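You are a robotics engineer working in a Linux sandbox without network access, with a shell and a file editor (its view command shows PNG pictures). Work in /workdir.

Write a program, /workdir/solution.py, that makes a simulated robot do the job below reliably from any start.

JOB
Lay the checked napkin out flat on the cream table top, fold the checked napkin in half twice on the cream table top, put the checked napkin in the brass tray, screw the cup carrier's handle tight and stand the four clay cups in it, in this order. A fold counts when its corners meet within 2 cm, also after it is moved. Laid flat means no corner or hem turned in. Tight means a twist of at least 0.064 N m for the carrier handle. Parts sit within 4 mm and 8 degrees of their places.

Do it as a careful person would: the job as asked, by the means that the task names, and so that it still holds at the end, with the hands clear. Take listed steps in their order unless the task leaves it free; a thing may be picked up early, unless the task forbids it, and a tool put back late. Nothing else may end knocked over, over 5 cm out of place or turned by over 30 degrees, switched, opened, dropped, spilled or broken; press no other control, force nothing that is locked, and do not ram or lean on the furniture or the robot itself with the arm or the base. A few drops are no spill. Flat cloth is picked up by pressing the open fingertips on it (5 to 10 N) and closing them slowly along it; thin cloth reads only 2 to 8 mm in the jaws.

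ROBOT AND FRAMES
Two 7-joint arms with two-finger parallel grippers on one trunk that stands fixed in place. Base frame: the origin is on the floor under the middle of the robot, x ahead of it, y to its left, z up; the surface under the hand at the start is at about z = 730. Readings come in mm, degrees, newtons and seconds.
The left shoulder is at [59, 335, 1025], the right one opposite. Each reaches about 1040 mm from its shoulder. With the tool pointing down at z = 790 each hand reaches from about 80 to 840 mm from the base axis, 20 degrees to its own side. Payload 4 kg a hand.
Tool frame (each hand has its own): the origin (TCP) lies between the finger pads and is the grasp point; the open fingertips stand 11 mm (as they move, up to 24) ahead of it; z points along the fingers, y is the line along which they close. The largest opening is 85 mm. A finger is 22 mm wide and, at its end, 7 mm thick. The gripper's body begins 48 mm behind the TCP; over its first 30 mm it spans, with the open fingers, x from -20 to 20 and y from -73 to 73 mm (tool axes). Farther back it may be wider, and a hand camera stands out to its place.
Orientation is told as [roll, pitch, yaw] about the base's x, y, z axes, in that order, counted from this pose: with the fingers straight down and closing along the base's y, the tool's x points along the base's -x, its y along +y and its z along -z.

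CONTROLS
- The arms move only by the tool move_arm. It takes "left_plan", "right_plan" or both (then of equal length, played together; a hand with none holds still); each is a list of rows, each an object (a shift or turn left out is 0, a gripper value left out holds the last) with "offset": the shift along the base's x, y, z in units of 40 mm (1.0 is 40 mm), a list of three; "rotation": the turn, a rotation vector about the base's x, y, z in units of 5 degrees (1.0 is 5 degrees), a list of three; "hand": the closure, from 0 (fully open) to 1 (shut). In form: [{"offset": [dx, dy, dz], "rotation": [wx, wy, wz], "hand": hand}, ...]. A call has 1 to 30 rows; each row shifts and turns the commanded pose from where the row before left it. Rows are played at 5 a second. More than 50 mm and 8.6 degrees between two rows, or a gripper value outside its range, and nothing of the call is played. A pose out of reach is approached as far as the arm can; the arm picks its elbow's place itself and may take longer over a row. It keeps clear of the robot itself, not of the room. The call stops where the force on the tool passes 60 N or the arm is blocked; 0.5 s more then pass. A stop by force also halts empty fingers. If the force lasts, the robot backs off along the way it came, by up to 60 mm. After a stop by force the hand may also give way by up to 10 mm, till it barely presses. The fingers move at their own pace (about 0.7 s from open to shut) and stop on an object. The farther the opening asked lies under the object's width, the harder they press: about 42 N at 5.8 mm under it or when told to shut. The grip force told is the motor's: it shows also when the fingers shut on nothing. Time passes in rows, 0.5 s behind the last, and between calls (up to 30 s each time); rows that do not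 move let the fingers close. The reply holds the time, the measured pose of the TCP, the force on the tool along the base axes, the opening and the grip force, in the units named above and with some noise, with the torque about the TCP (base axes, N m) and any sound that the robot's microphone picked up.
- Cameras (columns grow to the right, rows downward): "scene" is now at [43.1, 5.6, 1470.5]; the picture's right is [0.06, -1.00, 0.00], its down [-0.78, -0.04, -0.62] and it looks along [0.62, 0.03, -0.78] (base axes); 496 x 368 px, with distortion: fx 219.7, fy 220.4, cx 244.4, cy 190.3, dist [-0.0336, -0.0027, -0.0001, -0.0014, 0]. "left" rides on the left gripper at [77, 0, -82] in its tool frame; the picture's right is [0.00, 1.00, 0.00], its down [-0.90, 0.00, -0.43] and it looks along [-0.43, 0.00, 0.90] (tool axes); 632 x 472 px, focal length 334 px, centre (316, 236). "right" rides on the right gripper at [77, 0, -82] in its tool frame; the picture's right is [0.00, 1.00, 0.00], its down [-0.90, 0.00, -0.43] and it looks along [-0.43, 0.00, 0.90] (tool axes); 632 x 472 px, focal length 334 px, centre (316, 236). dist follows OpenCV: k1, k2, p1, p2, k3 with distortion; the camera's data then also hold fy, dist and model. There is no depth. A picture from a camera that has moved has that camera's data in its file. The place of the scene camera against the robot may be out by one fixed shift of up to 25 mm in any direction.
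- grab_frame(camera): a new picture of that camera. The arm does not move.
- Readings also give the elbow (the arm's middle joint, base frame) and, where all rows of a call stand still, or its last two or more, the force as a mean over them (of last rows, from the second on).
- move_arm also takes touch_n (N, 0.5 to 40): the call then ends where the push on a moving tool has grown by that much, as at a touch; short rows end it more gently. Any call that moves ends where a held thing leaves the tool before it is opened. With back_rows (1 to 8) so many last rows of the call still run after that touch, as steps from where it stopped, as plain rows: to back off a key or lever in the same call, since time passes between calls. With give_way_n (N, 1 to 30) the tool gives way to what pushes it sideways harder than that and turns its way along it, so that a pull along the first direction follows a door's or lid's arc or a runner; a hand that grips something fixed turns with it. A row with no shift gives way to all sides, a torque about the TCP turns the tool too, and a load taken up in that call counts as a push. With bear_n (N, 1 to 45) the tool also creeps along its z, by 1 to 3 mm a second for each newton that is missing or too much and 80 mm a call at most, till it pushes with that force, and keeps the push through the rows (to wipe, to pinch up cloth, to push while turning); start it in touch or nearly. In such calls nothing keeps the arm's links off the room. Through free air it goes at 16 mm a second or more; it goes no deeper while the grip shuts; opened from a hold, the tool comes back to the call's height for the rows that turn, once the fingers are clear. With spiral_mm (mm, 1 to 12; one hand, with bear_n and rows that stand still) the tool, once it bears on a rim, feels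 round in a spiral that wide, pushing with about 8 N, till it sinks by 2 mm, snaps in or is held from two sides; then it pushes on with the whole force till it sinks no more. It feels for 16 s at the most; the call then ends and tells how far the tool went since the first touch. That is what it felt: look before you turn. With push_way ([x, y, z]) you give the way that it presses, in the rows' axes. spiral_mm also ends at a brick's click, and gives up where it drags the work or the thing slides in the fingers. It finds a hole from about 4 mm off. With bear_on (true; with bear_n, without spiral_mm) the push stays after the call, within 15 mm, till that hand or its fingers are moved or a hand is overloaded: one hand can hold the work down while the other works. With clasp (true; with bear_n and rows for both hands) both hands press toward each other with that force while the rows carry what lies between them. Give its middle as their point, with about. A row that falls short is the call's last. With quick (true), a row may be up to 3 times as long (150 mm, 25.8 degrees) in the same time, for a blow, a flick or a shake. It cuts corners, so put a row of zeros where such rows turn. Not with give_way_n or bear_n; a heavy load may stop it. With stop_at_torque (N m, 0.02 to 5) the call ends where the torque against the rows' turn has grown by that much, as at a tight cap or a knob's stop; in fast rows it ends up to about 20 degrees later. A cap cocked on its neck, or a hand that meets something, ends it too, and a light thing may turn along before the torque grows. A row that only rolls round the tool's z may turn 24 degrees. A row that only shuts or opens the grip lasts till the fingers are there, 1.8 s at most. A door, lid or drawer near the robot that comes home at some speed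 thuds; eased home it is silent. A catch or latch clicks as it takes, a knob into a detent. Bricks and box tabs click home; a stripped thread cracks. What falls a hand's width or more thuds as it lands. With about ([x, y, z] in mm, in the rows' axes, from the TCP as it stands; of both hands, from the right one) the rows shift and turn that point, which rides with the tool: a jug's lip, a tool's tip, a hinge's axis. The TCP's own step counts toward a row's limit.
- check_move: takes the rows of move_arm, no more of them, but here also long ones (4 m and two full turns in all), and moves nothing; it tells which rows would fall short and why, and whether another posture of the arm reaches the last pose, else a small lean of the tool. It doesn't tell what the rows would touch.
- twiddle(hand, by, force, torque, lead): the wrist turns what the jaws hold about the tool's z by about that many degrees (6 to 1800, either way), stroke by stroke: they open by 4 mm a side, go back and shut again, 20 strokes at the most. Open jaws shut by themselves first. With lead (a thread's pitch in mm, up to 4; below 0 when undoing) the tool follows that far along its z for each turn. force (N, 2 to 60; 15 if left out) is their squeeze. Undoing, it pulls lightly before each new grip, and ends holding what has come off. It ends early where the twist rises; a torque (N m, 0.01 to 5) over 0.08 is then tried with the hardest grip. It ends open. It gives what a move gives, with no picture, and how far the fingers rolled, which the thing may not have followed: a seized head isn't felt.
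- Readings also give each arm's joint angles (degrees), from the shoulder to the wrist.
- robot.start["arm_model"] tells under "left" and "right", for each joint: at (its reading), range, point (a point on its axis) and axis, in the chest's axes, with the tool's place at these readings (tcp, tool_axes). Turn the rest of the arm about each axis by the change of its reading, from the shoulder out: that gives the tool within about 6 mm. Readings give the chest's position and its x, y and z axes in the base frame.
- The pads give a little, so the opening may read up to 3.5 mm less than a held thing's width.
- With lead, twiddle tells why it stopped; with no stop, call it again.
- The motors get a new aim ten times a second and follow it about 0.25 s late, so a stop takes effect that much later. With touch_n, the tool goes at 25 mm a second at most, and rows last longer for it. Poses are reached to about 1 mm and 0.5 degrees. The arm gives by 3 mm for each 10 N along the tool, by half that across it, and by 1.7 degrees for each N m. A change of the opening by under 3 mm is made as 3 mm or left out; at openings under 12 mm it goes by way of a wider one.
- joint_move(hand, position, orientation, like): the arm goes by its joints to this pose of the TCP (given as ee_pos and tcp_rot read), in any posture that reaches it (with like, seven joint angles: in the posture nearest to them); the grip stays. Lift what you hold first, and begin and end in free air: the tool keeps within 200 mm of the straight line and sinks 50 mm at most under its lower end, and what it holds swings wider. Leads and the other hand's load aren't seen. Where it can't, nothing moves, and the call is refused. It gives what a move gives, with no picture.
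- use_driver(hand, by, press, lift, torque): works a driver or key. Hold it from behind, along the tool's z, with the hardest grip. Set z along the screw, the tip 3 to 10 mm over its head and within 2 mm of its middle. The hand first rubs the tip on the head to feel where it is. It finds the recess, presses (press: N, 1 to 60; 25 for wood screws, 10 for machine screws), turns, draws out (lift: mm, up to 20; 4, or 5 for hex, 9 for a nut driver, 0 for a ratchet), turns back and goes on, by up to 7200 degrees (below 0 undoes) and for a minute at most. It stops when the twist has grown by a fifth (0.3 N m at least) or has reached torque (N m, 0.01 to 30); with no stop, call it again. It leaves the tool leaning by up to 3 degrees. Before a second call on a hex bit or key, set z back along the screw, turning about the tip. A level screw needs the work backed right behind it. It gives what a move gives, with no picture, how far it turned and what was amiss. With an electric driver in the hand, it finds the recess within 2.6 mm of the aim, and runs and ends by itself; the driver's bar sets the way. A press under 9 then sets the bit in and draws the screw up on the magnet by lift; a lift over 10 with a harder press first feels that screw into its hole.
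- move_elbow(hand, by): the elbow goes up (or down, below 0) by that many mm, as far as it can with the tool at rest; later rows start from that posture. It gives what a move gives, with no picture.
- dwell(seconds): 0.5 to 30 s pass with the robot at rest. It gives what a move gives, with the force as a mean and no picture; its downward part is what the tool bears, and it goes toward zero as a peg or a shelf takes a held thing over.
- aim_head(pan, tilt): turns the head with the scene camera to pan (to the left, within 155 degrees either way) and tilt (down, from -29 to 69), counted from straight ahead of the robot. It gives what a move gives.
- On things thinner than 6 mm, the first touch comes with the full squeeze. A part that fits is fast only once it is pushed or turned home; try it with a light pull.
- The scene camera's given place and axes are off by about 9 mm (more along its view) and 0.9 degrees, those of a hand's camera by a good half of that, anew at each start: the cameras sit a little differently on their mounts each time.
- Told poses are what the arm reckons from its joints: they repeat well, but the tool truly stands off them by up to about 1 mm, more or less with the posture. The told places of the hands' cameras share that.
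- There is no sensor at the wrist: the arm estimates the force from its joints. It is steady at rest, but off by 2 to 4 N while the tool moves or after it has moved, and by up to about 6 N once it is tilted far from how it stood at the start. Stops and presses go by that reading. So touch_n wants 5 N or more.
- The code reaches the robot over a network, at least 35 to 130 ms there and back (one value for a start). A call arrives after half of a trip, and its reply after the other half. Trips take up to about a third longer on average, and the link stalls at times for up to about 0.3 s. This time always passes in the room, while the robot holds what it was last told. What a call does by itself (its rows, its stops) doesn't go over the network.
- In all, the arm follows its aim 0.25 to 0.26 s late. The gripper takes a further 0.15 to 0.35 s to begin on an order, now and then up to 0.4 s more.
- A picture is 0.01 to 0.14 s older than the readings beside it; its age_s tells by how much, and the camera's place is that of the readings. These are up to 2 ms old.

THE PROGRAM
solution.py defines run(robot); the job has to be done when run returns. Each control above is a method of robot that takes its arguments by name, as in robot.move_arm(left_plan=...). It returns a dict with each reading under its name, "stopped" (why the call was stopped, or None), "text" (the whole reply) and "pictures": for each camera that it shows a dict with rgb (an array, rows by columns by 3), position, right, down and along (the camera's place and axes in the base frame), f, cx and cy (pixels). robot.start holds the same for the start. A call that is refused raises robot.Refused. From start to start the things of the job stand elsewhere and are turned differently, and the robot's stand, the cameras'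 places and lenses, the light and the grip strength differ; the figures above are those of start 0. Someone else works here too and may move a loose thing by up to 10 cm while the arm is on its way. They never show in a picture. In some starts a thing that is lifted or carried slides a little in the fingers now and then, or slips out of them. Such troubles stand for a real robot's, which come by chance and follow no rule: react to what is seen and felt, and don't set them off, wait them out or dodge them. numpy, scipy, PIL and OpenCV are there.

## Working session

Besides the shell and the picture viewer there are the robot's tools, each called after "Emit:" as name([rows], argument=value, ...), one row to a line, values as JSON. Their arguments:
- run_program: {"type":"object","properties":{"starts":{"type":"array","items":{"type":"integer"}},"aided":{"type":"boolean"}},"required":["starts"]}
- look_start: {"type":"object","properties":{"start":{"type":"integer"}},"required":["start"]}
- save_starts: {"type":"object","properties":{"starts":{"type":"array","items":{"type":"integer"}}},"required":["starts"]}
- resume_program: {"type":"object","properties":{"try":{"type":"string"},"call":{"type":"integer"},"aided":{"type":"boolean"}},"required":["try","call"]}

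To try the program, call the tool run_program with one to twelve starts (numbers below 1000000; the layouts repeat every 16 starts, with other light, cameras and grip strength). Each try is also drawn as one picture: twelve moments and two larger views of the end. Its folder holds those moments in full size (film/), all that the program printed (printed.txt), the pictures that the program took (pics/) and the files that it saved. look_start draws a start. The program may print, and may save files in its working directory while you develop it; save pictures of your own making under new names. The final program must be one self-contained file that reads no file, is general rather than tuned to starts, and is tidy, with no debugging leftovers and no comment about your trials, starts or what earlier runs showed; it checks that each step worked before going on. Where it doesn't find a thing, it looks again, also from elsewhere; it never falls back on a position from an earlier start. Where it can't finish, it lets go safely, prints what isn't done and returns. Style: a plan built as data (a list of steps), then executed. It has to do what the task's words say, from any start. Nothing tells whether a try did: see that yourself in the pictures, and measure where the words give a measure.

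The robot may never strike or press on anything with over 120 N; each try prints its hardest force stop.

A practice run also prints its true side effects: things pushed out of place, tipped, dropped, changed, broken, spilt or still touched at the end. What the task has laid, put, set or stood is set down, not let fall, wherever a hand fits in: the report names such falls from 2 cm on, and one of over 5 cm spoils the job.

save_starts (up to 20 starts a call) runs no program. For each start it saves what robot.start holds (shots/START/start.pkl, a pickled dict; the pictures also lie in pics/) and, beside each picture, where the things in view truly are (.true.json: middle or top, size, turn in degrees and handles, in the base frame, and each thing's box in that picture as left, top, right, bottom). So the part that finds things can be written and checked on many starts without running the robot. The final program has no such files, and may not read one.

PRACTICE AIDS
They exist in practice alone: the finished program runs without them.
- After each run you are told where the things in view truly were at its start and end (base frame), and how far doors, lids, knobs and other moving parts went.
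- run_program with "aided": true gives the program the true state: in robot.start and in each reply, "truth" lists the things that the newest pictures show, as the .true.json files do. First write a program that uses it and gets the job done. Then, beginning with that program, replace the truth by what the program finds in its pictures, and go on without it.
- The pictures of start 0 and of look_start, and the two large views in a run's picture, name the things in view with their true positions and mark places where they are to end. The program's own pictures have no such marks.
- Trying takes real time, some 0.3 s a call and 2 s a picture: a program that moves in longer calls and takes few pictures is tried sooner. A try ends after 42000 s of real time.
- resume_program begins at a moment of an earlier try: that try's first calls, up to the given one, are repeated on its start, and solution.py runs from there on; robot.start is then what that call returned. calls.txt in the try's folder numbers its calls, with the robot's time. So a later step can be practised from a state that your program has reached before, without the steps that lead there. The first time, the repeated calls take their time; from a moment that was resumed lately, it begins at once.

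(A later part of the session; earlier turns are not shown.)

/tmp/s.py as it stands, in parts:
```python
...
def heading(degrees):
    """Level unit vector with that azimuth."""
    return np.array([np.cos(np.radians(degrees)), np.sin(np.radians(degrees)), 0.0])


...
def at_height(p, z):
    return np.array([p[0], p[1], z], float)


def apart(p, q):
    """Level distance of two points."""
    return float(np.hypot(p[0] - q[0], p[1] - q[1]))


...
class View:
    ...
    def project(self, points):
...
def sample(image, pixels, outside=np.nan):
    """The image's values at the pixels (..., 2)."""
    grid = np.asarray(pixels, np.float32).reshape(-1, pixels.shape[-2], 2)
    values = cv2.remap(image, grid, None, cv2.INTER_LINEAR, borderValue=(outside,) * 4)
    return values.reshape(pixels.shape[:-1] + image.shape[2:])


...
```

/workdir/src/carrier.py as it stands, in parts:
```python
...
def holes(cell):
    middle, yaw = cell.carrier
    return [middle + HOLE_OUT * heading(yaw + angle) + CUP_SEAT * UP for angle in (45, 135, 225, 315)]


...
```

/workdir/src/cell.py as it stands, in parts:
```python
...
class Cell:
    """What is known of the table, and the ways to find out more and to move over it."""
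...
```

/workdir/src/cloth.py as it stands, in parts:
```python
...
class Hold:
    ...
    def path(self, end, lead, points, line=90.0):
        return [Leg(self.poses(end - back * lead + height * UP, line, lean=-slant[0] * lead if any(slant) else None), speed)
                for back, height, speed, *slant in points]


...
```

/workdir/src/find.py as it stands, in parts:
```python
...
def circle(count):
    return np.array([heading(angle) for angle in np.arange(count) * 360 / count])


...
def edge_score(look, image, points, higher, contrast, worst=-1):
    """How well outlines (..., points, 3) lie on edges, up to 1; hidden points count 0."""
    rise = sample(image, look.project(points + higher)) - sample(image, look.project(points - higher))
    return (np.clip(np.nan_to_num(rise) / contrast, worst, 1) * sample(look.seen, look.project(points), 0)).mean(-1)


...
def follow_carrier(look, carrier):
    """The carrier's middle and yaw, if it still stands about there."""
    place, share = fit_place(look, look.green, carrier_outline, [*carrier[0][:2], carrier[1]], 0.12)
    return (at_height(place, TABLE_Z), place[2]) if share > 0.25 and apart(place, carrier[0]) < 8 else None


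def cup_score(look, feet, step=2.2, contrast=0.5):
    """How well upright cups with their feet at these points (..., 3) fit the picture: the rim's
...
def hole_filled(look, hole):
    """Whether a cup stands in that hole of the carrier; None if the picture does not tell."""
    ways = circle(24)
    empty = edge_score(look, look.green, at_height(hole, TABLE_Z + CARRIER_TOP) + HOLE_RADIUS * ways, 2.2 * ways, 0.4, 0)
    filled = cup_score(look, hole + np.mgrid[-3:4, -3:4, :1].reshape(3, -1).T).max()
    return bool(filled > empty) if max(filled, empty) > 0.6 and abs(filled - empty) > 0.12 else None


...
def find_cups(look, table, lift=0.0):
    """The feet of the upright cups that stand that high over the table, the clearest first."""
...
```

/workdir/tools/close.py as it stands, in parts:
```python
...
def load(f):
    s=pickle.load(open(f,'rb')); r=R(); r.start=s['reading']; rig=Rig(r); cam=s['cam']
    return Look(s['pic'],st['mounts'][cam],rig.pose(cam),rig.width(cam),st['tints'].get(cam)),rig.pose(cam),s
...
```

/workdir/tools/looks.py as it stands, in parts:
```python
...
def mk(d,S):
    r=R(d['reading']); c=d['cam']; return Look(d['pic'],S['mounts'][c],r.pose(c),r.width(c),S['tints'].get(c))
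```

```bash
cd /workdir; for d in runs/091_start*; do echo == $d $(grep -c twist $d/log.txt) $(grep twist $d/log.txt | tail -1 | cut -c1-14) $(grep "elbow room" $d/log.txt) $(grep -c "Could not" $d/log.txt) $(grep "done stand_cups" $d/log.txt); done; ls runs/091_start712 runs/091_start712/pics | head -80; cat src/devjob.py src/exp10.py tools/build.py
```

```text
== runs/091_start705 3 twist 0.38 [ elbow room 95 10
== runs/091_start706 3 twist 0.29 [ elbow room 72 2 [128] t=347 rt=1800 done stand_cups
== runs/091_start707 3 twist 0.34 [ elbow room 118 0 [93] t=279 rt=1349 done stand_cups
== runs/091_start709 2 twist 0.54 [ elbow room 126 1 [95] t=271 rt=1279 done stand_cups
== runs/091_start710 2 twist 0.39 [ elbow room 165 0 [92] t=260 rt=1228 done stand_cups
== runs/091_start712 2 twist 0.15 [ elbow room 156 2 [129] t=339 rt=1884 done stand_cups
== runs/091_start713 2 twist 0.25 [ elbow room 99 0 [97] t=267 rt=1283 done stand_cups
== runs/091_start715 3 twist 0.45 [ elbow room 105 0 [95] t=277 rt=1341 done stand_cups
== runs/091_start716 3 twist 0.16 [ elbow room 99 0 [99] t=283 rt=1346 done stand_cups
== runs/091_start717 1 twist 0.21 [ elbow room 85 0 [85] t=248 rt=1170 done stand_cups
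== runs/091_start718 3 twist 0.30 [ elbow room 103 1 [98] t=286 rt=1409 done stand_cups
== runs/091_start719 3 twist 0.32 [ elbow room 110 0 [96] t=285 rt=1393 done stand_cups
runs/091_start712:
calls.txt
film
film.png
log.txt
mounts.pkl
pics
printed.txt
shots
solution.py
state.pkl
states

runs/091_start712/pics:
000_left.json
000_left.png
000_right.json
000_right.png
000_scene.json
000_scene.png
006_right.json
006_right.png
008_left.json
008_left.png
011_left.json
011_left.png
013_left.json
013_left.png
015_left.json
015_left.png
018_left.json
018_left.png
020_left.json
020_left.png
022_left.json
022_left.png
026_left.json
026_left.png
030_left.json
030_left.png
070_left.json
070_left.png
073_left.json
073_left.png
075_left.json
075_left.png
078_left.json
078_left.png
082_left.json
082_left.png
084_left.json
084_left.png
087_left.json
087_left.png
096_left.json
096_left.png
098_left.json
098_left.png
101_left.json
101_left.png
104_left.json
104_left.png
110_left.json
110_left.png
113_left.json
113_left.png
119_left.json
119_left.png
122_left.json
122_left.png
128_left.json
128_left.png
132_left.json
132_left.png
137_left.json
137_left.png
139_left.json
139_left.png
141_left.json
141_left.png
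"""Runs the plan with logging (aided)."""
from devcar import *
import job
TOP=[0,3]; LIMIT=[5400]
def nap_after(n,c,*a,**k):
    d=c.rig; t=d.truth.get('checked napkin',[None])[0]; save(c)
    if time.time()-d.t0>LIMIT[0]: raise SystemError('dev time limit')
    o=f"[{d.n}] nap {n.spread:.2f} s{r0(side_lengths(n.quadrangle()))} b{r0(n.blunt())}"
    if n.spread>.85: q=[x.tip for x in n.four_corners()]; o+=f" tips {apart(q[0],q[2]):.0f}/{apart(q[1],q[3]):.0f}"
    if n.spread<.35: o+=f" notch {n.notch():.1f} box{r0(side_lengths(n.box())[:2])}"
    if t:
        k=np.array(t['own_corners']); D=lambda i,j:round(np.linalg.norm(k[i]-k[j])); g=sorted(D(i,j) for i,j in combinations(range(4),2))
        if g[-1]<70: o+=f" | GAP {g[-1]} {[r0((k[i]-[*k.mean(0)[:2],730])*[1,-1,1]) for i in ORDER]}"
        elif g[1]<40:
            f=sorted(range(4),key=lambda i:-k[i,0]); up=lambda p:sorted(p,key=lambda i:i in TOP); a,b=up(f[:2]),up(f[2:])
            o+=f" | top-bot far{a}{r0(k[a[1]]-k[a[0]])} near{b}{r0(k[b[1]]-k[b[0]])} len {D(a[0],b[0])}/{D(a[1],b[1])}"
        elif t['lies_open']>.9: o+=f" | {t['lies_open']} diag {D(0,2)}/{D(1,3)} {r0(k-c.table)}"; TOP[:]=np.argsort(k[:,0])[2:].tolist()
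        else: o+=f" | {t['lies_open']}"
    log(o)
import devrun
devrun.NAP=nap_after
BANDS=devrun.BANDS
def ts(look,point,way,band=12.0):
    v=find.to_stripe(look,point,way,band)
    if band in (2,3,9): BANDS.append(round(v,1))
    return v
cloth.to_stripe=ts
RIG=[]
def stack(c,tag,flat=False):
    d=c.rig; d.pic(RIGHT); k=d.corners()-at_height(d.pose(RIGHT).tip,730)
    q=np.c_[k[:,0],-k[:,1],k[:,2]]; g=max(np.linalg.norm(a-b) for a,b in combinations(k,2))
    o=sorted(range(4),key=lambda i:(q[i,0]>0,(i in TOP)!=(q[i,0]<0))) if flat else ORDER
    ORDER[:]=o
    log(f'   [{d.n}] {tag} w{d.width(LEFT)}/{d.width(RIGHT)}','' if flat else f'gap {g:.0f}',*[f'{n}{r0(q[i])}' for n,i in zip('ABCD',o)])
ORDER=[0,1,2,3]
def before_drape(c,yaws,*a):
    if yaws==(180,0): stack(c,'held',True)
def before_stand(c,poses,nudge=None):
    if c.folds: stack(c,'laid')
    else:
        c.rig.pic(RIGHT); k=c.rig.corners(); log('   strip held m',r0([k[i,1]-min((k[j] for j in range(4) if j not in TOP),key=lambda q:abs(q[0]-k[i,0]))[1] for i in sorted(TOP,key=lambda i:-k[i,0])]))
wrapf(cloth,'drape',None,before_drape)
wrapf(cloth,'let_stand',None,before_stand)
wrapf(cloth,'next_stroke',lambda r,c:log('   stroke',r and (round(r[1],1),[round(azimuth(k.inward)) for k in r[0].values()]),WR[-2:]) or WR.clear())
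WR=[]
wrapf(cloth,'wrinkled_by',lambda r,*a:WR.append(round(r,1)))
def scoop_after(r,c): log('   scoop',*c.rig.grips[-5:]); c.rig.grips.clear(); stack(c,'scooped')
scoop_after.always=1
wrapf(cloth,'scoop',scoop_after)
def logged(f):
    def g(c):
        f(c); save(c); log(f"[{c.rig.n}] t={c.rig.reading['time_s']:.0f} rt={time.time()-c.rig.t0:.0f} done {f.__name__}") if f.__name__ in LOUD else None
    return g
LOUD={'survey','lay_flat','fold_first','fold_second','put_in_tray','set_handle','tighten','stand_cups'}
def go(c,first='calibrate',last='clear_hands',skip=()):
    RIG[:]=[c.rig]
    names=[s.action.__name__ for s in job.PLAN]
    plan=[s for s in job.PLAN[:names.index(last)+1] if s.action.__name__ not in skip]
    W={s.action:logged(s.action) for s in plan}; begun=[False]
    def gate(f):
        def g(c):
            begun[0]|=f.__name__==first
            if begun[0]: W[f](c)
        return g
    G={f:gate(f) for f in W}
    try: job.execute(c,[replace(s,action=G[s.action],resume=s.resume and (lambda c,r=s.resume:G[r(c)])) for s in plan])
    except SystemError as e: log(e)
    log('elbow room',round(c.wall()-c.rig.maxelbow))
from devjob import *
def main(robot):
    c=start(robot); LIMIT[0]=2400
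    if not steps(c,cellmod.calibrate,cellmod.survey): return
    t=c.rig.thing('brass tray') if 'brass tray' in c.rig.truth else dict(centre=c.at(-70,-300),yaw=0)
    c.tray=(at_height(t['centre'],730),wrap(t['yaw'],90)); c.folded_away=True
    if 'checked napkin' in c.rig.truth: mask_napkin(c)
    call=c.rig.call
    def limited(*a,**k):
        if time.time()-c.rig.t0>2400: raise SystemError('dev time limit')
        return call(*a,**k)
    c.rig.call=limited
    go(c,first='draw_carrier')
"""Concatenates the modules into one self-contained file."""
import re,sys
MODS=['motion','sight','find','cell','cloth','carrier','job']
DOC=open('/workdir/src/header.txt').read()
body=[]
for m in MODS:
    s=open(f'/workdir/src/{m}.py').read()
    body.append(re.sub(r'^(from \S+ import .*|import .*)\n','',s,flags=re.M).strip('\n'))
out=DOC+'\n'+'\n\n\n'.join(body)+'\n'
path=sys.argv[1] if len(sys.argv)>1 else '/workdir/solution.py'
open(path,'w').write(out); compile(out,path,'exec')
names=re.findall(r'^(?:def|class) (\w+)',out,re.M); assert len(names)==len(set(names)),[n for n in names if names.count(n)>1]
print(path,len(out.split('\n')),'lines')
```

```bash
cd /workdir; cat src/dev.py src/devcar.py src/var.py; cat tools/ed.py tools/looks.py tools/feat.py; ls tools
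```

```text
"""Development helpers for experiments."""
import json, time, pickle
import numpy as np
from scipy.spatial.transform import Rotation as Rot, Slerp
DOWN=np.diag([-1.,1.,-1.])
def rot(yaw=0,pitch=0,roll=0):
    return Rot.from_euler('xyz',[roll,pitch,yaw],degrees=True).as_matrix()@DOWN
def trot(R,axis,deg):
    return R@Rot.from_euler(axis,deg,degrees=True).as_matrix()
class Dev:
    def __init__(s,robot):
        s.r=robot; s.st=robot.start; s.n=0; s.truth=robot.start.get('truth'); s.t0=time.time()
        if 'left_ee_pos' not in s.st: s.call('dwell',seconds=0.5)
    def call(s,name,**k):
        r=getattr(s.r,name)(**k); s.n+=1
        if 'left_ee_pos' in r: s.st=r
        if r.get('truth'): s.truth=r['truth']
        if r.get('stopped'): print('  stopped:',r['stopped'])
        s.last=r
        return r
    def pos(s,a): return np.array(s.st[a+'_ee_pos'],float)
    def R(s,a):
        r,p,y=s.st[a+'_tcp_rot']; return rot(y,p,r)
    def thing(s,name):
        return [t for t in s.truth if t['name']==name]
    def nap(s):
        t=s.thing('checked napkin'); return t[0] if t else None
    def show(s,tag,arms=('left','right')):
        o=f"[{s.n}] t={s.st['time_s']} rt={time.time()-s.t0:.0f} {tag}:"
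        for a in arms: o+=f" {a[0]} {s.st[a+'_ee_pos']} {s.st[a+'_tcp_rot']} w{s.st[a+'_width']} g{s.st[a+'_grasp_force']} F{s.st[a+'_wrist_force']}"
        print(o)
    def shown(s):
        n=s.nap()
        if n: print('     nap',np.array(n['own_corners']).astype(int).tolist(),'top',n['top_z'],'open',n['lies_open'],{k:v for k,v in n.items() if k not in('name','centre','corners','top_z','own_corners','lies_open','box')})
    def pic(s,cam):
        r=s.call('grab_frame',camera=cam)
        p=r['pictures'][cam]
        json.dump({'truth':r.get('truth'),'st':{k:v for k,v in s.st.items() if k not in('pictures','text','truth','arm_model')}},open(f'pics/{s.n:03d}_{cam}.info.json','w'))
        return p
    def rows(s,segs):
        """segs: list of dict(left=(p,R,g),right=(p,R,g),step=,n=)"""
        arms=[a for a in('left','right') if any(a in g for g in segs)]
        cur={a:[s.pos(a),s.R(a)] for a in arms}
        out={a:[] for a in arms}
        for g in segs:
            n=g.get('n',1); d={}
            for a in arms:
                p,R,h=g.get(a,(None,None,None))
                dp=np.zeros(3) if p is None else np.array(p,float)-cur[a][0]
                dr=np.zeros(3) if R is None else Rot.from_matrix(R@cur[a][1].T).as_rotvec(degrees=True)
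                n=max(n,int(np.ceil(np.linalg.norm(dp)/g.get('step',45))),int(np.ceil(np.linalg.norm(dr)/g.get('turn',8))))
                d[a]=(dp,dr,h)
                cur[a][0]=cur[a][0]+dp
                if R is not None: cur[a][1]=R
            for a in arms:
                dp,dr,h=d[a]
                for i in range(n):
                    row={'offset':(dp/n/40).tolist(),'rotation':(dr/n/5).tolist()}
                    if h is not None:
                        row['hand']=float(h) if np.isscalar(h) else float(h[0]+(h[1]-h[0])*(i+1)/n)
                    out[a].append(row)
        return out
    def path(s,*segs,**k):
        out=s.rows(segs); N=len(next(iter(out.values())))
        for i in range(0,N,30):
            r=s.call('move_arm',**{a+'_plan':v[i:i+30] for a,v in out.items()},**k)
            if r['stopped']: break
        return r
    def go(s,a,p=None,R=None,h=None,step=45,n=1,**k):
        return s.path({a:(p,R,h),'step':step,'n':n},**k)
import os
def startno(): return int(os.getcwd().split('start')[-1].split('_')[0])
def hand_for(w): return float(np.interp(w,[0,9.5,16.8,33.8,42.3,85.1],[1,0.9,0.8,0.6,0.5,0]))
def unit(v):
    v=np.array(v,float); return v/np.linalg.norm(v)
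def az(deg): return np.array([np.cos(np.radians(deg)),np.sin(np.radians(deg)),0.])
from devrun import *
import carrier
from carrier import *
def tr(c,name): return [(r0(np.array(t['centre'])-c.table),round(t['yaw']),t['tilt']) for t in c.rig.truth.get(name,[])]
def hand(c): p=c.rig.pose(LEFT); return f"L{r0(p.tip-c.table)} y{p.yaw:.0f} l{np.dot(p.lean,heading(p.yaw)):.0f} w{c.rig.width(LEFT)} er{c.wall()-c.rig.reading['left_elbow'][1]:.0f}"
def take_after(r,c,grip,foot,*a):
    if not c.rig.truth: return
    t=[t for n in('cup carrier','carrier handle','clay tea cup') for t in c.rig.truth.get(n,[])]; t=min(t,key=lambda t:apart(t['centre'],foot))
    log(f'  [{c.rig.n}] take',t['name'][-6:],hand(c),r and f"err{np.round((r.tip-grip.depth*r.axes()[:,2]-t['centre'])[:2],1).tolist()}")
take_after.always=1
wrapf(carrier,'take',take_after)
def lower_after(r,c,pose):
    k=c.rig.thing('cup carrier'); log(f'  [{c.rig.n}] lower {r:.1f}',hand(c),f"carr err{np.round((c.carrier[0]-k['centre'])[:2],1).tolist()} {wrap(c.carrier[1]-k['yaw'],90):.1f}")
wrapf(carrier,'lower',lower_after)
def car_after(r,c): save(c); log(f'  [{c.rig.n}] carrier',r,tr(c,'cup carrier'),'h',tr(c,'carrier handle'))
wrapf(carrier,'see_carrier',car_after)
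def cups_after(r,c): save(c); log(f'  [{c.rig.n}] cups',len(c.cups),'loose',len(loose_cups(c)),'lying',r is not None and r0(r-c.table),*([] if len(c.cups)==4 else [tr(c,'clay tea cup')]))
wrapf(carrier,'twist_borne',lambda r,c:log(f'  twist {r:.2f}',c.rig.tw))
cups_after.always=1
wrapf(carrier,'see_cups',cups_after)
def plan_after(r,c,shape,h,m,yaw): log('  righting',r0(m-c.table),yaw,[f'{r0(p.tip-c.table)} y{p.yaw%360:.0f} l{np.dot(p.lean,heading(p.yaw)):.0f}' for p in r[1:]])
wrapf(carrier,'plan_righting',plan_after)
def up_after(r,c,*a): c.rig.pic(LEFT); log(f'  [{c.rig.n}] stood',r is not None and r0(r-c.table),tr(c,'clay tea cup' if len(a[0])==2 else 'carrier handle'))
up_after.always=1
wrapf(carrier,'stand_up',up_after)
def mask_napkin(c):
    k=c.rig.corners(); m=k.mean(0); pts=np.linspace(m+1.25*(k-m),m+1.25*(np.roll(k,1,0)-m),20).reshape(-1,3)+8*UP; old=Cell.things
    Cell.things=lambda s,but=None: old(s,but)+[pts]
def retry(c,*fs):
    for f in fs:
        for k in range(3):
            if steps(c,f): break
        else: return
from devjob import *
def main(robot):
    i=startno()%12; c=start(robot); LIMIT[0]=5000
    if i%2: cloth.SCOOP_OPENING,cloth.SCOOP_BITE,cloth.SCOOP_LEAN=26.,17.,15.
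    if i//2%2: cloth.OVER_RIM=62.
    if (i//4+i)%2: cloth.SECOND_INSETS=(24,24)
    if i%3==0: cloth.NUDGE=(26,-3)
    log('VAR bite',cloth.SCOOP_BITE,'over',cloth.OVER_RIM,'insets',cloth.SECOND_INSETS,'nudge',cloth.NUDGE)
    go(c,last='put_in_tray')
    if i%4==1 and c.folded_away:
        c.folded_away=False
        try: steps(c,cloth.loosen,cellmod.park_tray,cloth.lay_flat)
        except SystemError: pass
import re
def sub(path,a,b,n=1):
    s=open(path).read(); assert s.count(a)>=1,(path,a); open(path,'w').write(s.replace(a,b,n))
def subf(path,name,new):
    s=open(path).read(); r=re.compile(r'^def '+name+r'\(.*?(?=^def |^@|^class |\Z)',re.S|re.M); assert r.search(s),name
    last=r.search(s).end()==len(s)
    open(path,'w').write(r.sub(lambda m:(new.strip('\n')+('\n' if last else '\n\n\n')) if new else '',s,1))
"""Helpers to rebuild Looks from saved shots."""
import sys,glob,pickle; sys.path.insert(0,'/workdir/src')
from cloth import *
class R(Rig):
    def __init__(s,r): s.reading=r
def shots(run):
    st=sorted(glob.glob(run+'/states/*.pkl'))
    if not st: return
    S=pickle.load(open(st[-1],'rb'))
    for f in sorted(glob.glob(run+'/shots/*.pkl')):
        d=pickle.load(open(f,'rb')); t=[x for x in d['truth'] or [] if x['name']=='checked napkin']
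        if t and d['cam']!='scene': yield f,d,t[0],S
def mk(d,S):
    r=R(d['reading']); c=d['cam']; return Look(d['pic'],S['mounts'][c],r.pose(c),r.width(c),S['tints'].get(c))
import sys; sys.path.insert(0,'/workdir/tools')
from looks import *
from multiprocessing import Pool
def f(run):
    out=[]; seen=set()
    try: it=list(shots(run))
    except Exception as e: return out
    for fn,d,t,S in it:
        k=np.array(t['own_corners']); g=sorted(np.linalg.norm(a-b) for a,b in combinations(k,2))
        if d['cam']!='right' or d['reading']['right_ee_pos'][2]<930 or d['reading']['right_width']<80 or 'right' not in S.get('mounts',{}): continue
        kind=2 if g[-1]<45 else 1 if g[1]<35 and g[2]>290 else 0
        key=(kind,)+tuple(np.round(k.ravel()/4))
        if not kind or key in seen: continue
        try:
            look=mk(d,S); n=find_napkin(look,S['table'],k[:,2].min()+1)
        except Exception as e: continue
        if n is None or not n.whole or not is_folded(n,kind): continue
        seen.add(key); out.append((fn,kind,k,S['table'],S['mounts'],S['tints']))
    return out
if __name__=='__main__':
    runs=[r for r in sorted(glob.glob('/workdir/runs/0*')) if int(r.split('/')[-1][:3])>=57]
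    with Pool(2) as p: R=sum(p.map(f,runs),[])
    pickle.dump(R,open('/workdir/viz/feat.pkl','wb')); print(len(R),sum(r[1]==2 for r in R))
build.py
bundles.py
close.py
cuptest.py
data.py
ed.py
feat.py
fitfinger.py
fitfinger2.py
folds.py
kin.py
layers.py
looks.py
nap_end.py
nap_sheet.py
naps.py
napview.py
plancheck.py
rect.py
shear.py
sheet.py
shots.py
stack.py
standtest.py
testfind.py
truth_summary.py
```

```bash
cd /workdir; cat src/devrun.py tools/shots.py; ls runs/091_start712/shots; cat runs/091_start709/log.txt | tail -8;  cat runs/091_start718/log.txt | tail -12; nproc; free -g
```

```text
"""Development wrapper: runs steps with logging; keeps the cell's state for resumed tries."""
import sys, traceback, copy, glob
from dev2 import *
import find, cell as cellmod, cloth
from cloth import *
def r0(a): return np.round(np.array(a,float)).astype(int).tolist()
def log(*a): print(*[str(x).replace(', ',',') for x in a],flush=True)
if 'runs/' in os.getcwd(): sys.stdout=open('log.txt','w',buffering=1)
def wrapf(mod,name,after=None,before=None):
    f=getattr(mod,name)
    def g(*a,**k):
        if before: before(*a,**k)
        try: r=f(*a,**k)
        except Trouble:
            if after and getattr(after,'always',0): after(None,*a,**k)
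            raise
        if after: after(r,*a,**k)
        return r
    setattr(mod,name,g)
def save(c):
    st={k:v for k,v in c.__dict__.items() if k not in('rig',)}
    pickle.dump({k:v for k,v in st.items() if k not in('last_look','napkin')},open('state.pkl','wb')); pickle.dump((c.mounts,c.rig.truth),open('mounts.pkl','wb'))
    os.makedirs('states',exist_ok=True); pickle.dump({k:v for k,v in st.items() if k not in('last_look','napkin')},open(f'states/{c.rig.n:03d}.pkl','wb'))
def nap_after(n,c,*a,**k):
    d=c.rig; t=d.truth.get('checked napkin',[None])[0]; save(c)
    log(f"[{d.n}] t={d.reading['time_s']:.0f} rt={time.time()-d.t0:.0f} nap {n.spread:.2f} sides{r0(side_lengths(n.quadrangle()))} blunt{r0(n.blunt())}",
        f"box{r0(side_lengths(n.box())[:2])}",t and f"| {t['lies_open']} {r0(np.array(t['own_corners'])-c.table)} gaps{sorted(r0([np.linalg.norm(np.subtract(a,b)) for a,b in combinations(t['own_corners'],2)]))}")
BANDS=[]
def hover_after(r,c,poses,aim=None):
    if aim: log('   aim',*[f"{s[0]}{np.round(r[s].tip-poses[s].tip,1)[:2].tolist()}" for s in r],BANDS); BANDS.clear()
wrapf(cloth,'hover',hover_after)
TAB=[np.zeros(3)]
def pinch_after(r,d,poses,*a,**k):
    log('   pinch',*[f"{s[0]}{r0(p.tip[:2]-CELL[0].table[:2])} y{p.yaw%360:.0f} l{np.linalg.norm(p.lean):.0f} " for s,p in poses.items()],*d.grips[-4:]); d.grips=[]
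CELL=[None]
pinch_after.always=1
NAP=nap_after
wrapf(cloth,'see_napkin',lambda *a,**k:NAP(*a,**k)); wrapf(cloth,'pinch',pinch_after)
def lay_after(r,c,poses,lead): log('   laid',lead,round(apart(c.rig.pose(LEFT).tip,c.rig.pose(RIGHT).tip)-14),f'rt{time.time()-c.rig.t0:.0f}')
wrapf(cloth,'lay_hem',lay_after)
def start(robot,state=None):
    c=CELL[0]=Cell(DevRig(robot))
    if state: c.__dict__.update(pickle.load(open('/workdir/runs/'+state,'rb')))
    return c
def steps(c,*fs):
    for f in fs:
        try: f(c)
        except Trouble as e: log('TROUBLE in',f.__name__,e); return False
        except Exception: traceback.print_exc(file=sys.stdout); return False
        save(c); log(f"[{c.rig.n}] t={c.rig.reading['time_s']:.0f} rt={time.time()-c.rig.t0:.0f} done {f.__name__}")
    return True
import sys,glob,pickle,cv2,numpy as np
# usage: shots.py cols width [crop=x0,y0,x1,y1] run:n,n ...
cols,w=int(sys.argv[1]),int(sys.argv[2]); ims=[]; crop=None
for a in sys.argv[3:]:
    if a.startswith('crop='): crop=[int(v) for v in a[5:].split(',')]; continue
    run,_,ns=a.partition(':'); run=glob.glob(f'/workdir/runs/{run}*')[0]
    for f in ([glob.glob(f'{run}/shots/{int(n):03d}_*')[0] for n in ns.split(',')] if ns else sorted(glob.glob(run+'/shots/*'))):
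        im=pickle.load(open(f,'rb'))['pic']['rgb'][...,::-1]
        if crop: im=im[crop[1]:crop[3],crop[0]:crop[2]]
        h=int(w*im.shape[0]/im.shape[1]) if not ims else ims[0].shape[0]
        im=cv2.resize((255*(im/255)**.8).astype('u1'),(w,h),interpolation=cv2.INTER_CUBIC if w>im.shape[1] else cv2.INTER_AREA)
        cv2.putText(im,run.split('/')[-1][:3]+' '+f.split('/')[-1][:-4],(4,14),0,.45,(0,255,255),1); ims.append(im)
while len(ims)%cols: ims.append(ims[0]*0)
cv2.imwrite('/workdir/viz/a.png',np.vstack([np.hstack(ims[i:i+cols]) for i in range(0,len(ims),cols)]))
004_right.pkl
006_left.pkl
008_left.pkl
010_left.pkl
012_left.pkl
014_left.pkl
016_left.pkl
018_left.pkl
021_left.pkl
024_left.pkl
054_left.pkl
056_left.pkl
058_left.pkl
061_left.pkl
064_left.pkl
066_left.pkl
068_left.pkl
076_left.pkl
078_left.pkl
080_left.pkl
083_left.pkl
088_left.pkl
091_left.pkl
096_left.pkl
099_left.pkl
104_left.pkl
107_left.pkl
112_left.pkl
114_left.pkl
116_left.pkl
118_left.pkl
120_left.pkl
123_left.pkl
125_left.pkl
127_left.pkl
129_left.pkl
  [78] take ea cup L[-45,336,38] y180 l-6 w56.4 er153 err[-1.4,0.7]
  [82] lower -0.4 L[-238,316,47] y180 l-6 w56.4 er159 carr err[-1.4,1.8] -1.7
  [86] take ea cup L[-100,433,40] y110 l18 w55.6 er128 err[0.6,1.0]
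  [90] lower 0.8 L[-161,303,49] y220 l18 w55.6 er150 carr err[-1.5,-0.0] -0.4
  [95] cups 4 loose 0 lying False
[95] t=271 rt=1279 done stand_cups
The job is done.
elbow room 126
  [65] take ea cup L[44,227,39] y170 l-6 w56.4 er250 err[0.3,1.9]
  [69] lower 0.3 L[-244,258,48] y160 l-6 w56.0 er217 carr err[-0.9,0.8] 0.4
  [73] take ea cup L[10,316,39] y190 l-6 w56.0 er217 err[0.0,1.4]
  [77] lower 0.5 L[-215,337,48] y70 l-6 w55.2 er103 carr err[-1.0,1.3] 0.3
  [81] take ea cup L[-41,416,40] y60 l12 w56.4 er131 err[-1.8,0.6]
  [85] lower 1.3 L[-172,228,49] y160 l12 w56.4 er263 carr err[-0.9,0.7] -0.6
  [89] take ea cup L[41,437,41] y90 l18 w56.4 er180 err[-1.2,0.8]
  [93] lower 1.6 L[-141,303,50] y200 l18 w56.4 er194 carr err[-0.9,-0.1] 0.4
  [98] cups 4 loose 0 lying False
[98] t=286 rt=1409 done stand_cups
The job is done.
elbow room 103
2
               total        used        free      shared  buff/cache   available
Mem:               3           0           3           0           0           3
Swap:              0           0           0
```

```bash
cd /workdir; python3 tools/shots.py 3 520 091_start712:54,57,112,120 091_start705:71,74 2>&1 | tail -3
```

```text
    for f in ([glob.glob(f'{run}/shots/{int(n):03d}_*')[0] for n in ns.split(',')] if ns else sorted(glob.glob(run+'/shots/*'))):
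               ~~~~~~~~~~~~~~~~~~~~~~~~~~~~~~~~~~~~~~~~^^^
IndexError: list index out of range
```

```bash
cd /workdir; ls runs/091_start705/shots | tr '\n' ' '; python3 tools/shots.py 3 600 091_start712:54,56,112,114 091_start705:71,73 2>&1 | tail -3; grep -n "Could not" runs/091_start709/log.txt runs/091_start718/log.txt
```

```text
004_right.pkl 006_left.pkl 008_left.pkl 010_left.pkl 012_left.pkl 017_left.pkl 019_left.pkl 021_left.pkl 023_left.pkl 026_left.pkl 029_left.pkl 064_left.pkl 066_left.pkl 071_left.pkl 073_left.pkl 074_left.pkl 077_left.pkl 079_left.pkl 080_left.pkl 083_left.pkl 085_left.pkl 086_left.pkl 089_left.pkl 091_left.pkl 092_left.pkl 095_left.pkl 097_left.pkl 098_left.pkl 101_left.pkl 103_left.pkl 104_left.pkl 107_left.pkl 109_left.pkl 110_left.pkl 113_left.pkl 115_left.pkl 116_left.pkl 119_left.pkl 121_left.pkl 122_left.pkl runs/091_start709/log.txt:17:Could not stand the four cups in the carrier: it is not in the jaws.
runs/091_start718/log.txt:14:Could not stand the four cups in the carrier: it does not stand where it was seen.
```

View /workdir/viz/a.png

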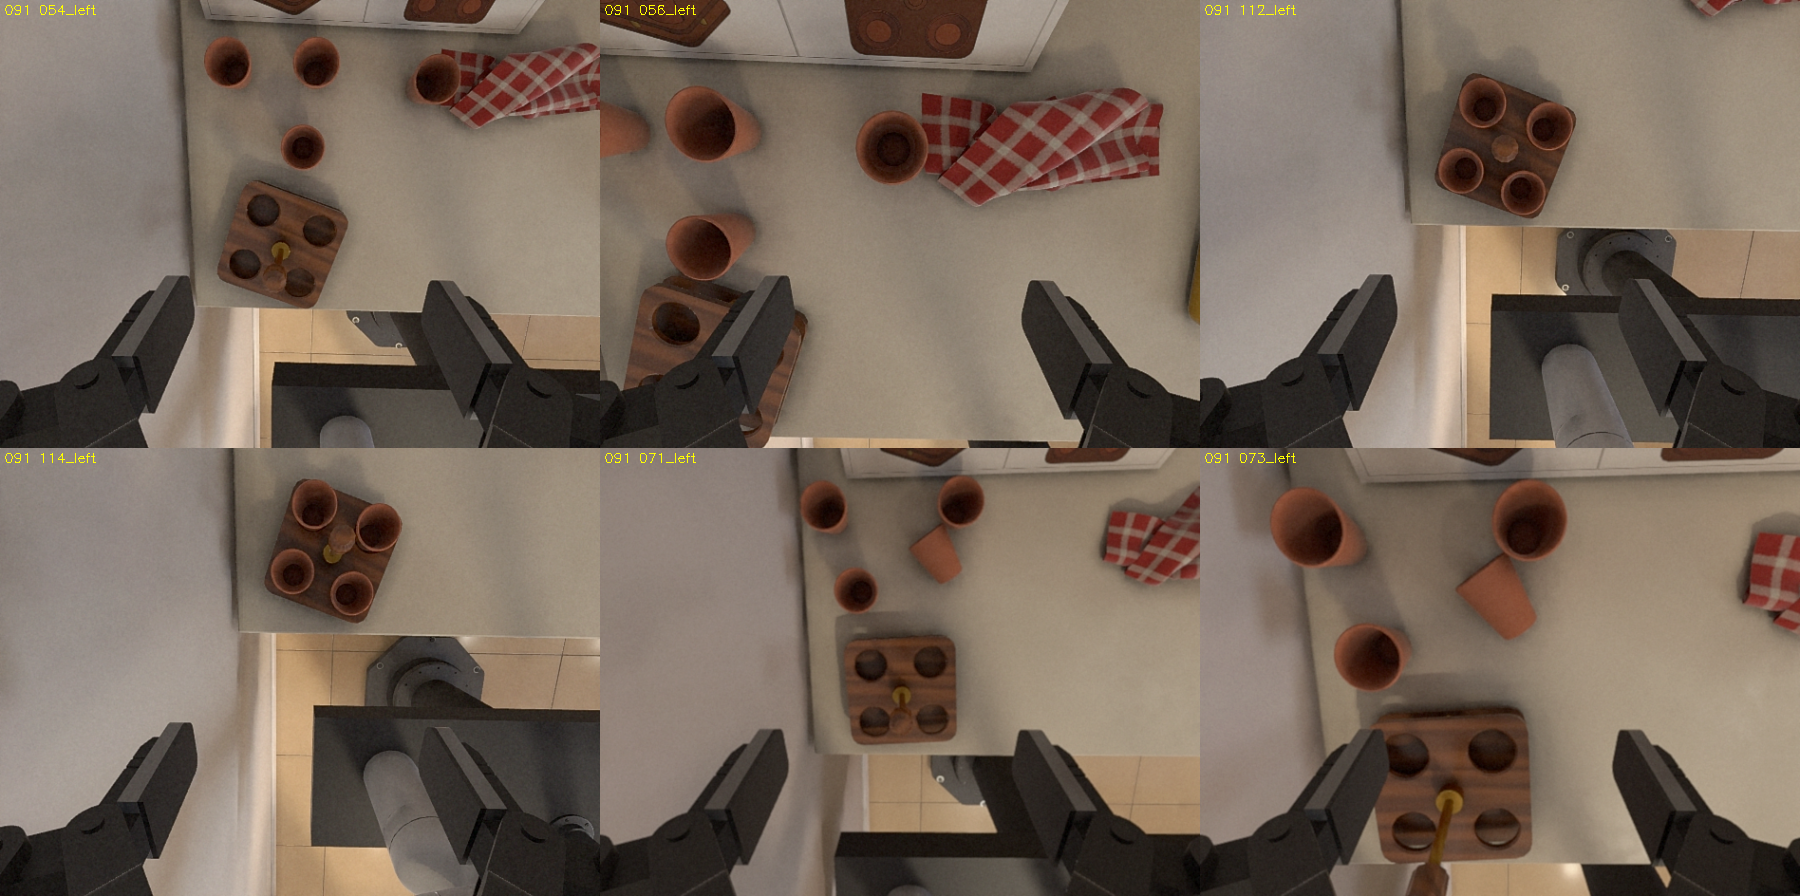

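```bash
cd /workdir; sed -n 12,24p runs/091_start709/log.txt | cut -c1-250; sed -n 10,18p runs/091_start718/log.txt | cut -c1-250
cat > /tmp/t1.py <<'E'
import sys; sys.path.insert(0,'/workdir/tools')
from looks import *
import carrier
from carrier import *
run='/workdir/runs/091_start712'
S=pickle.load(open(run+'/state.pkl','rb'))
for n in (54,56,112,114,116,118,120,123,125,127,129):
    d=pickle.load(open(f'{run}/shots/{n:03d}_left.pkl','rb')); look=mk(d,S)
    tc=[np.array(t['centre']) for t in d['truth'] if t['name']=='clay tea cup']
    print(n,[np.round(c-S['table']).tolist() for c in find_cups(look,S['table'])], [round(float(cup_score(look,at_height(c,730 if c[2]<766 else 739)+np.mgrid[-3:4,-3:4,:1].reshape(3,-1).T).max()),2) for c in tc])
    if n>100:
        c=Cell(None); c.__dict__.update(S); car=follow_carrier(look,c.carrier); print('   ',car, [hole_filled(look,h) for h in holes(c)])
E
python3 /tmp/t1.py
```

```text
  [55] take ea cup L[-57,151,38] y160 l-6 w54.4 er240 err[-1.2,0.0]
  [59] lower -0.3 L[-244,229,47] y180 l-6 w54.4 er216 carr err[-0.9,-0.2] -0.6
  [63] take ea cup L[-69,347,40] y170 l18 w56.4 er159 err[-0.5,0.1]
  [67] lower 0.2 L[-171,225,49] y170 l18 w55.6 er224 carr err[-1.3,1.4] -1.3
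  [72] take ea cup L[44,360,109] y180 l-6 w70.4 er142 None
Could not stand the four cups in the carrier: it is not in the jaws.
  [75] cups 4 loose 2 lying False
  [78] take ea cup L[-45,336,38] y180 l-6 w56.4 er153 err[-1.4,0.7]
  [82] lower -0.4 L[-238,316,47] y180 l-6 w56.4 er159 carr err[-1.4,1.8] -1.7
  [86] take ea cup L[-100,433,40] y110 l18 w55.6 er128 err[0.6,1.0]
  [90] lower 0.8 L[-161,303,49] y220 l18 w55.6 er150 carr err[-1.5,-0.0] -0.4
  [95] cups 4 loose 0 lying False
[95] t=271 rt=1279 done stand_cups
  twist 0.30 [130,130,130,130,130,130,130,130,22,1,2]
[55] t=194 rt=927 done tighten
  [57] cups 4 loose 4 lying False
  [59] take ea cup L[22,176,109] y180 l-6 w72.0 er286 None
Could not stand the four cups in the carrier: it does not stand where it was seen.
  [62] cups 4 loose 4 lying False
  [65] take ea cup L[44,227,39] y170 l-6 w56.4 er250 err[0.3,1.9]
  [69] lower 0.3 L[-244,258,48] y160 l-6 w56.0 er217 carr err[-0.9,0.8] 0.4
  [73] take ea cup L[10,316,39] y190 l-6 w56.0 er217 err[0.0,1.4]
54 [[-64.0, 309.0, 0.0], [35.0, 402.0, 0.0], [37.0, 295.0, 0.0]] [1.0, 1.0, 0.87, 1.0]
56 [[22.0, 148.0, 0.0], [38.0, 294.0, 0.0], [-62.0, 308.0, 0.0]] [1.0, 0.99, 1.0, 0.0]
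112 [[-266.0, 308.0, 0.0], [-148.0, 367.0, 0.0], [-236.0, 396.0, 0.0], [-178.0, 276.0, 0.0]] [0.89, 0.75, 0.81, 0.85]
    (array([406.75125417, 449.88158418, 730.        ]), np.float64(-18.469525753521417)) [None, False, None, True]
114 [[-177.0, 280.0, 0.0], [-272.0, 312.0, 0.0], [-151.0, 364.0, 0.0]] [0.9, 0.67, 0.77, 0.93]
    (array([405.80743301, 450.01100603, 730.        ]), np.float64(-18.67903975150695)) [True, True, True, True]
116 [[-235.0, 393.0, 0.0], [-264.0, 305.0, 0.0]] [0.78, 0.94, 0.7, 0.58]
    (array([405.47099689, 450.74694477, 730.        ]), np.float64(-18.673062977012854)) [True, None, False, None]
118 [[-151.0, 366.0, 0.0], [-234.0, 394.0, 0.0], [-272.0, 297.0, 0.0]] [0.97, 0.9, 0.62, 0.7]
    (array([405.0498591 , 450.62934372, 730.        ]), np.float64(-18.176395669826633)) [True, True, None, None]
120 [[-176.0, 280.0, 0.0], [-263.0, 311.0, 0.0], [-240.0, 388.0, 0.0]] [0.71, 0.59, 0.89, 0.94]
    (array([406.4844794 , 449.75700493, 730.        ]), np.float64(-17.61560610040292)) [None, False, True, True]
123 [[-266.0, 307.0, 0.0], [-147.0, 365.0, 0.0], [-178.0, 276.0, 0.0], [-235.0, 397.0, 0.0]] [0.88, 0.77, 0.77, 0.8]
    (array([406.51751697, 450.20768336, 730.        ]), np.float64(-18.59029987057296)) [None, False, None, True]
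125 [[-177.0, 281.0, 0.0], [-272.0, 311.0, 0.0], [-151.0, 364.0, 0.0]] [0.92, 0.66, 0.71, 0.93]
    (array([406.34880978, 449.65877264, 730.        ]), np.float64(-18.996468926365754)) [None, True, True, True]
127 [[-235.0, 393.0, 0.0], [-263.0, 312.0, 0.0]] [0.78, 0.95, 0.76, 0.58]
    (array([406.56736168, 449.2950964 , 730.        ]), np.float64(-17.55767234684612)) [True, None, False, None]
129 [[-151.0, 366.0, 0.0], [-234.0, 394.0, 0.0], [-272.0, 295.0, 0.0]] [0.99, 0.92, 0.58, 0.7]
    (array([407.28274646, 450.37842967, 730.        ]), np.float64(-18.07625169563415)) [True, True, None, False]
```

```bash
cd /workdir; cat > /tmp/t2.py <<'E'
import sys; sys.path.insert(0,'/workdir/tools')
from looks import *
from carrier import *
out=[]
for run in sorted(glob.glob('/workdir/runs/091_*')):
    S=pickle.load(open(run+'/state.pkl','rb'))
    for f in sorted(glob.glob(run+'/shots/*left.pkl')):
        d=pickle.load(open(f,'rb'))
        if d['reading']['left_ee_pos'][2]<1020 or d['reading']['left_width']<80 or int(f[-12:-9])<45: continue
        look=mk(d,S); k=[t for t in d['truth'] if t['name']=='cup carrier']
        if not k: continue
        c=Cell(None); c.carrier=(at_height(k[0]['centre'],730),k[0]['yaw']); c.carrier=follow_carrier(look,c.carrier)
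        if not c.carrier: continue
        tc=[np.array(t['centre']) for t in d['truth'] if t['name']=='clay tea cup']
        for hole in holes(c):
            ways = circle(24)
            empty = edge_score(look, look.green, at_height(hole, TABLE_Z + CARRIER_TOP) + HOLE_RADIUS * ways, 2.2 * ways, 0.4, 0)
            spots=hole + np.mgrid[-3:4, -3:4, :1].reshape(3, -1).T
            sc=cup_score(look, spots); filled=sc.max()
            # brightness of the rim against the plate
            rim=np.nanmedian(sample(look.green,look.project(spots[sc.argmax()]+CUP_HEIGHT*UP+(CUP_RADIUS-2)*ways)))
            plate=np.nanmedian(sample(look.green,look.project(at_height(c.carrier[0],762)+np.vstack([r*np.array([heading(c.carrier[1]+a) for a in (0,90,180,270)]) for r in (25,35,45,55,65,72)]))))
            out.append((any(apart(hole,t)<8 for t in tc),filled,empty,rim-plate,run[-3:],f[-12:-9]))
for v in (True,False):
    A=np.array([o[1:4] for o in out if o[0]==v],float); print(v,len(A)); print(np.round(np.percentile(A,[0,3,10,50,90,97,100],axis=0).T,2)); print(np.round(np.percentile(A[:,0]-A[:,1],[0,3,10,50,90,97,100]),2))
pickle.dump(out,open('/tmp/holes.pkl','wb'))
print(pickle.load(open('/workdir/runs/091_start712/state.pkl','rb'))['mounts'])
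E
time python3 /tmp/t2.py
```

```text
True 158
[[ 0.48  0.52  0.56  0.82  0.93  0.96  1.  ]
 [ 0.34  0.38  0.46  0.65  0.92  0.95  0.97]
 [-0.14 -0.04  0.03  0.3   0.51  0.61  0.7 ]]
[-0.47 -0.43 -0.31  0.18  0.46  0.49  0.58]
False 102
[[ 0.28  0.33  0.37  0.46  0.55  0.6   0.63]
 [ 0.41  0.53  0.63  0.97  1.    1.    1.  ]
 [-0.21 -0.18 -0.15 -0.01  0.14  0.23  0.39]]
[-0.72 -0.65 -0.61 -0.49 -0.14 -0.1   0.  ]
{'left': array([-3.58619519,  2.07599809,  1.90558826, -0.46102563, -0.17357609,
       -0.94333698]), 'right': array([ 5.76520993,  6.42192094, -5.44069907,  0.37445744,  0.03206847,
        0.08591609])}
real	0m4.630s
user	0m4.161s
sys	0m0.353s
```

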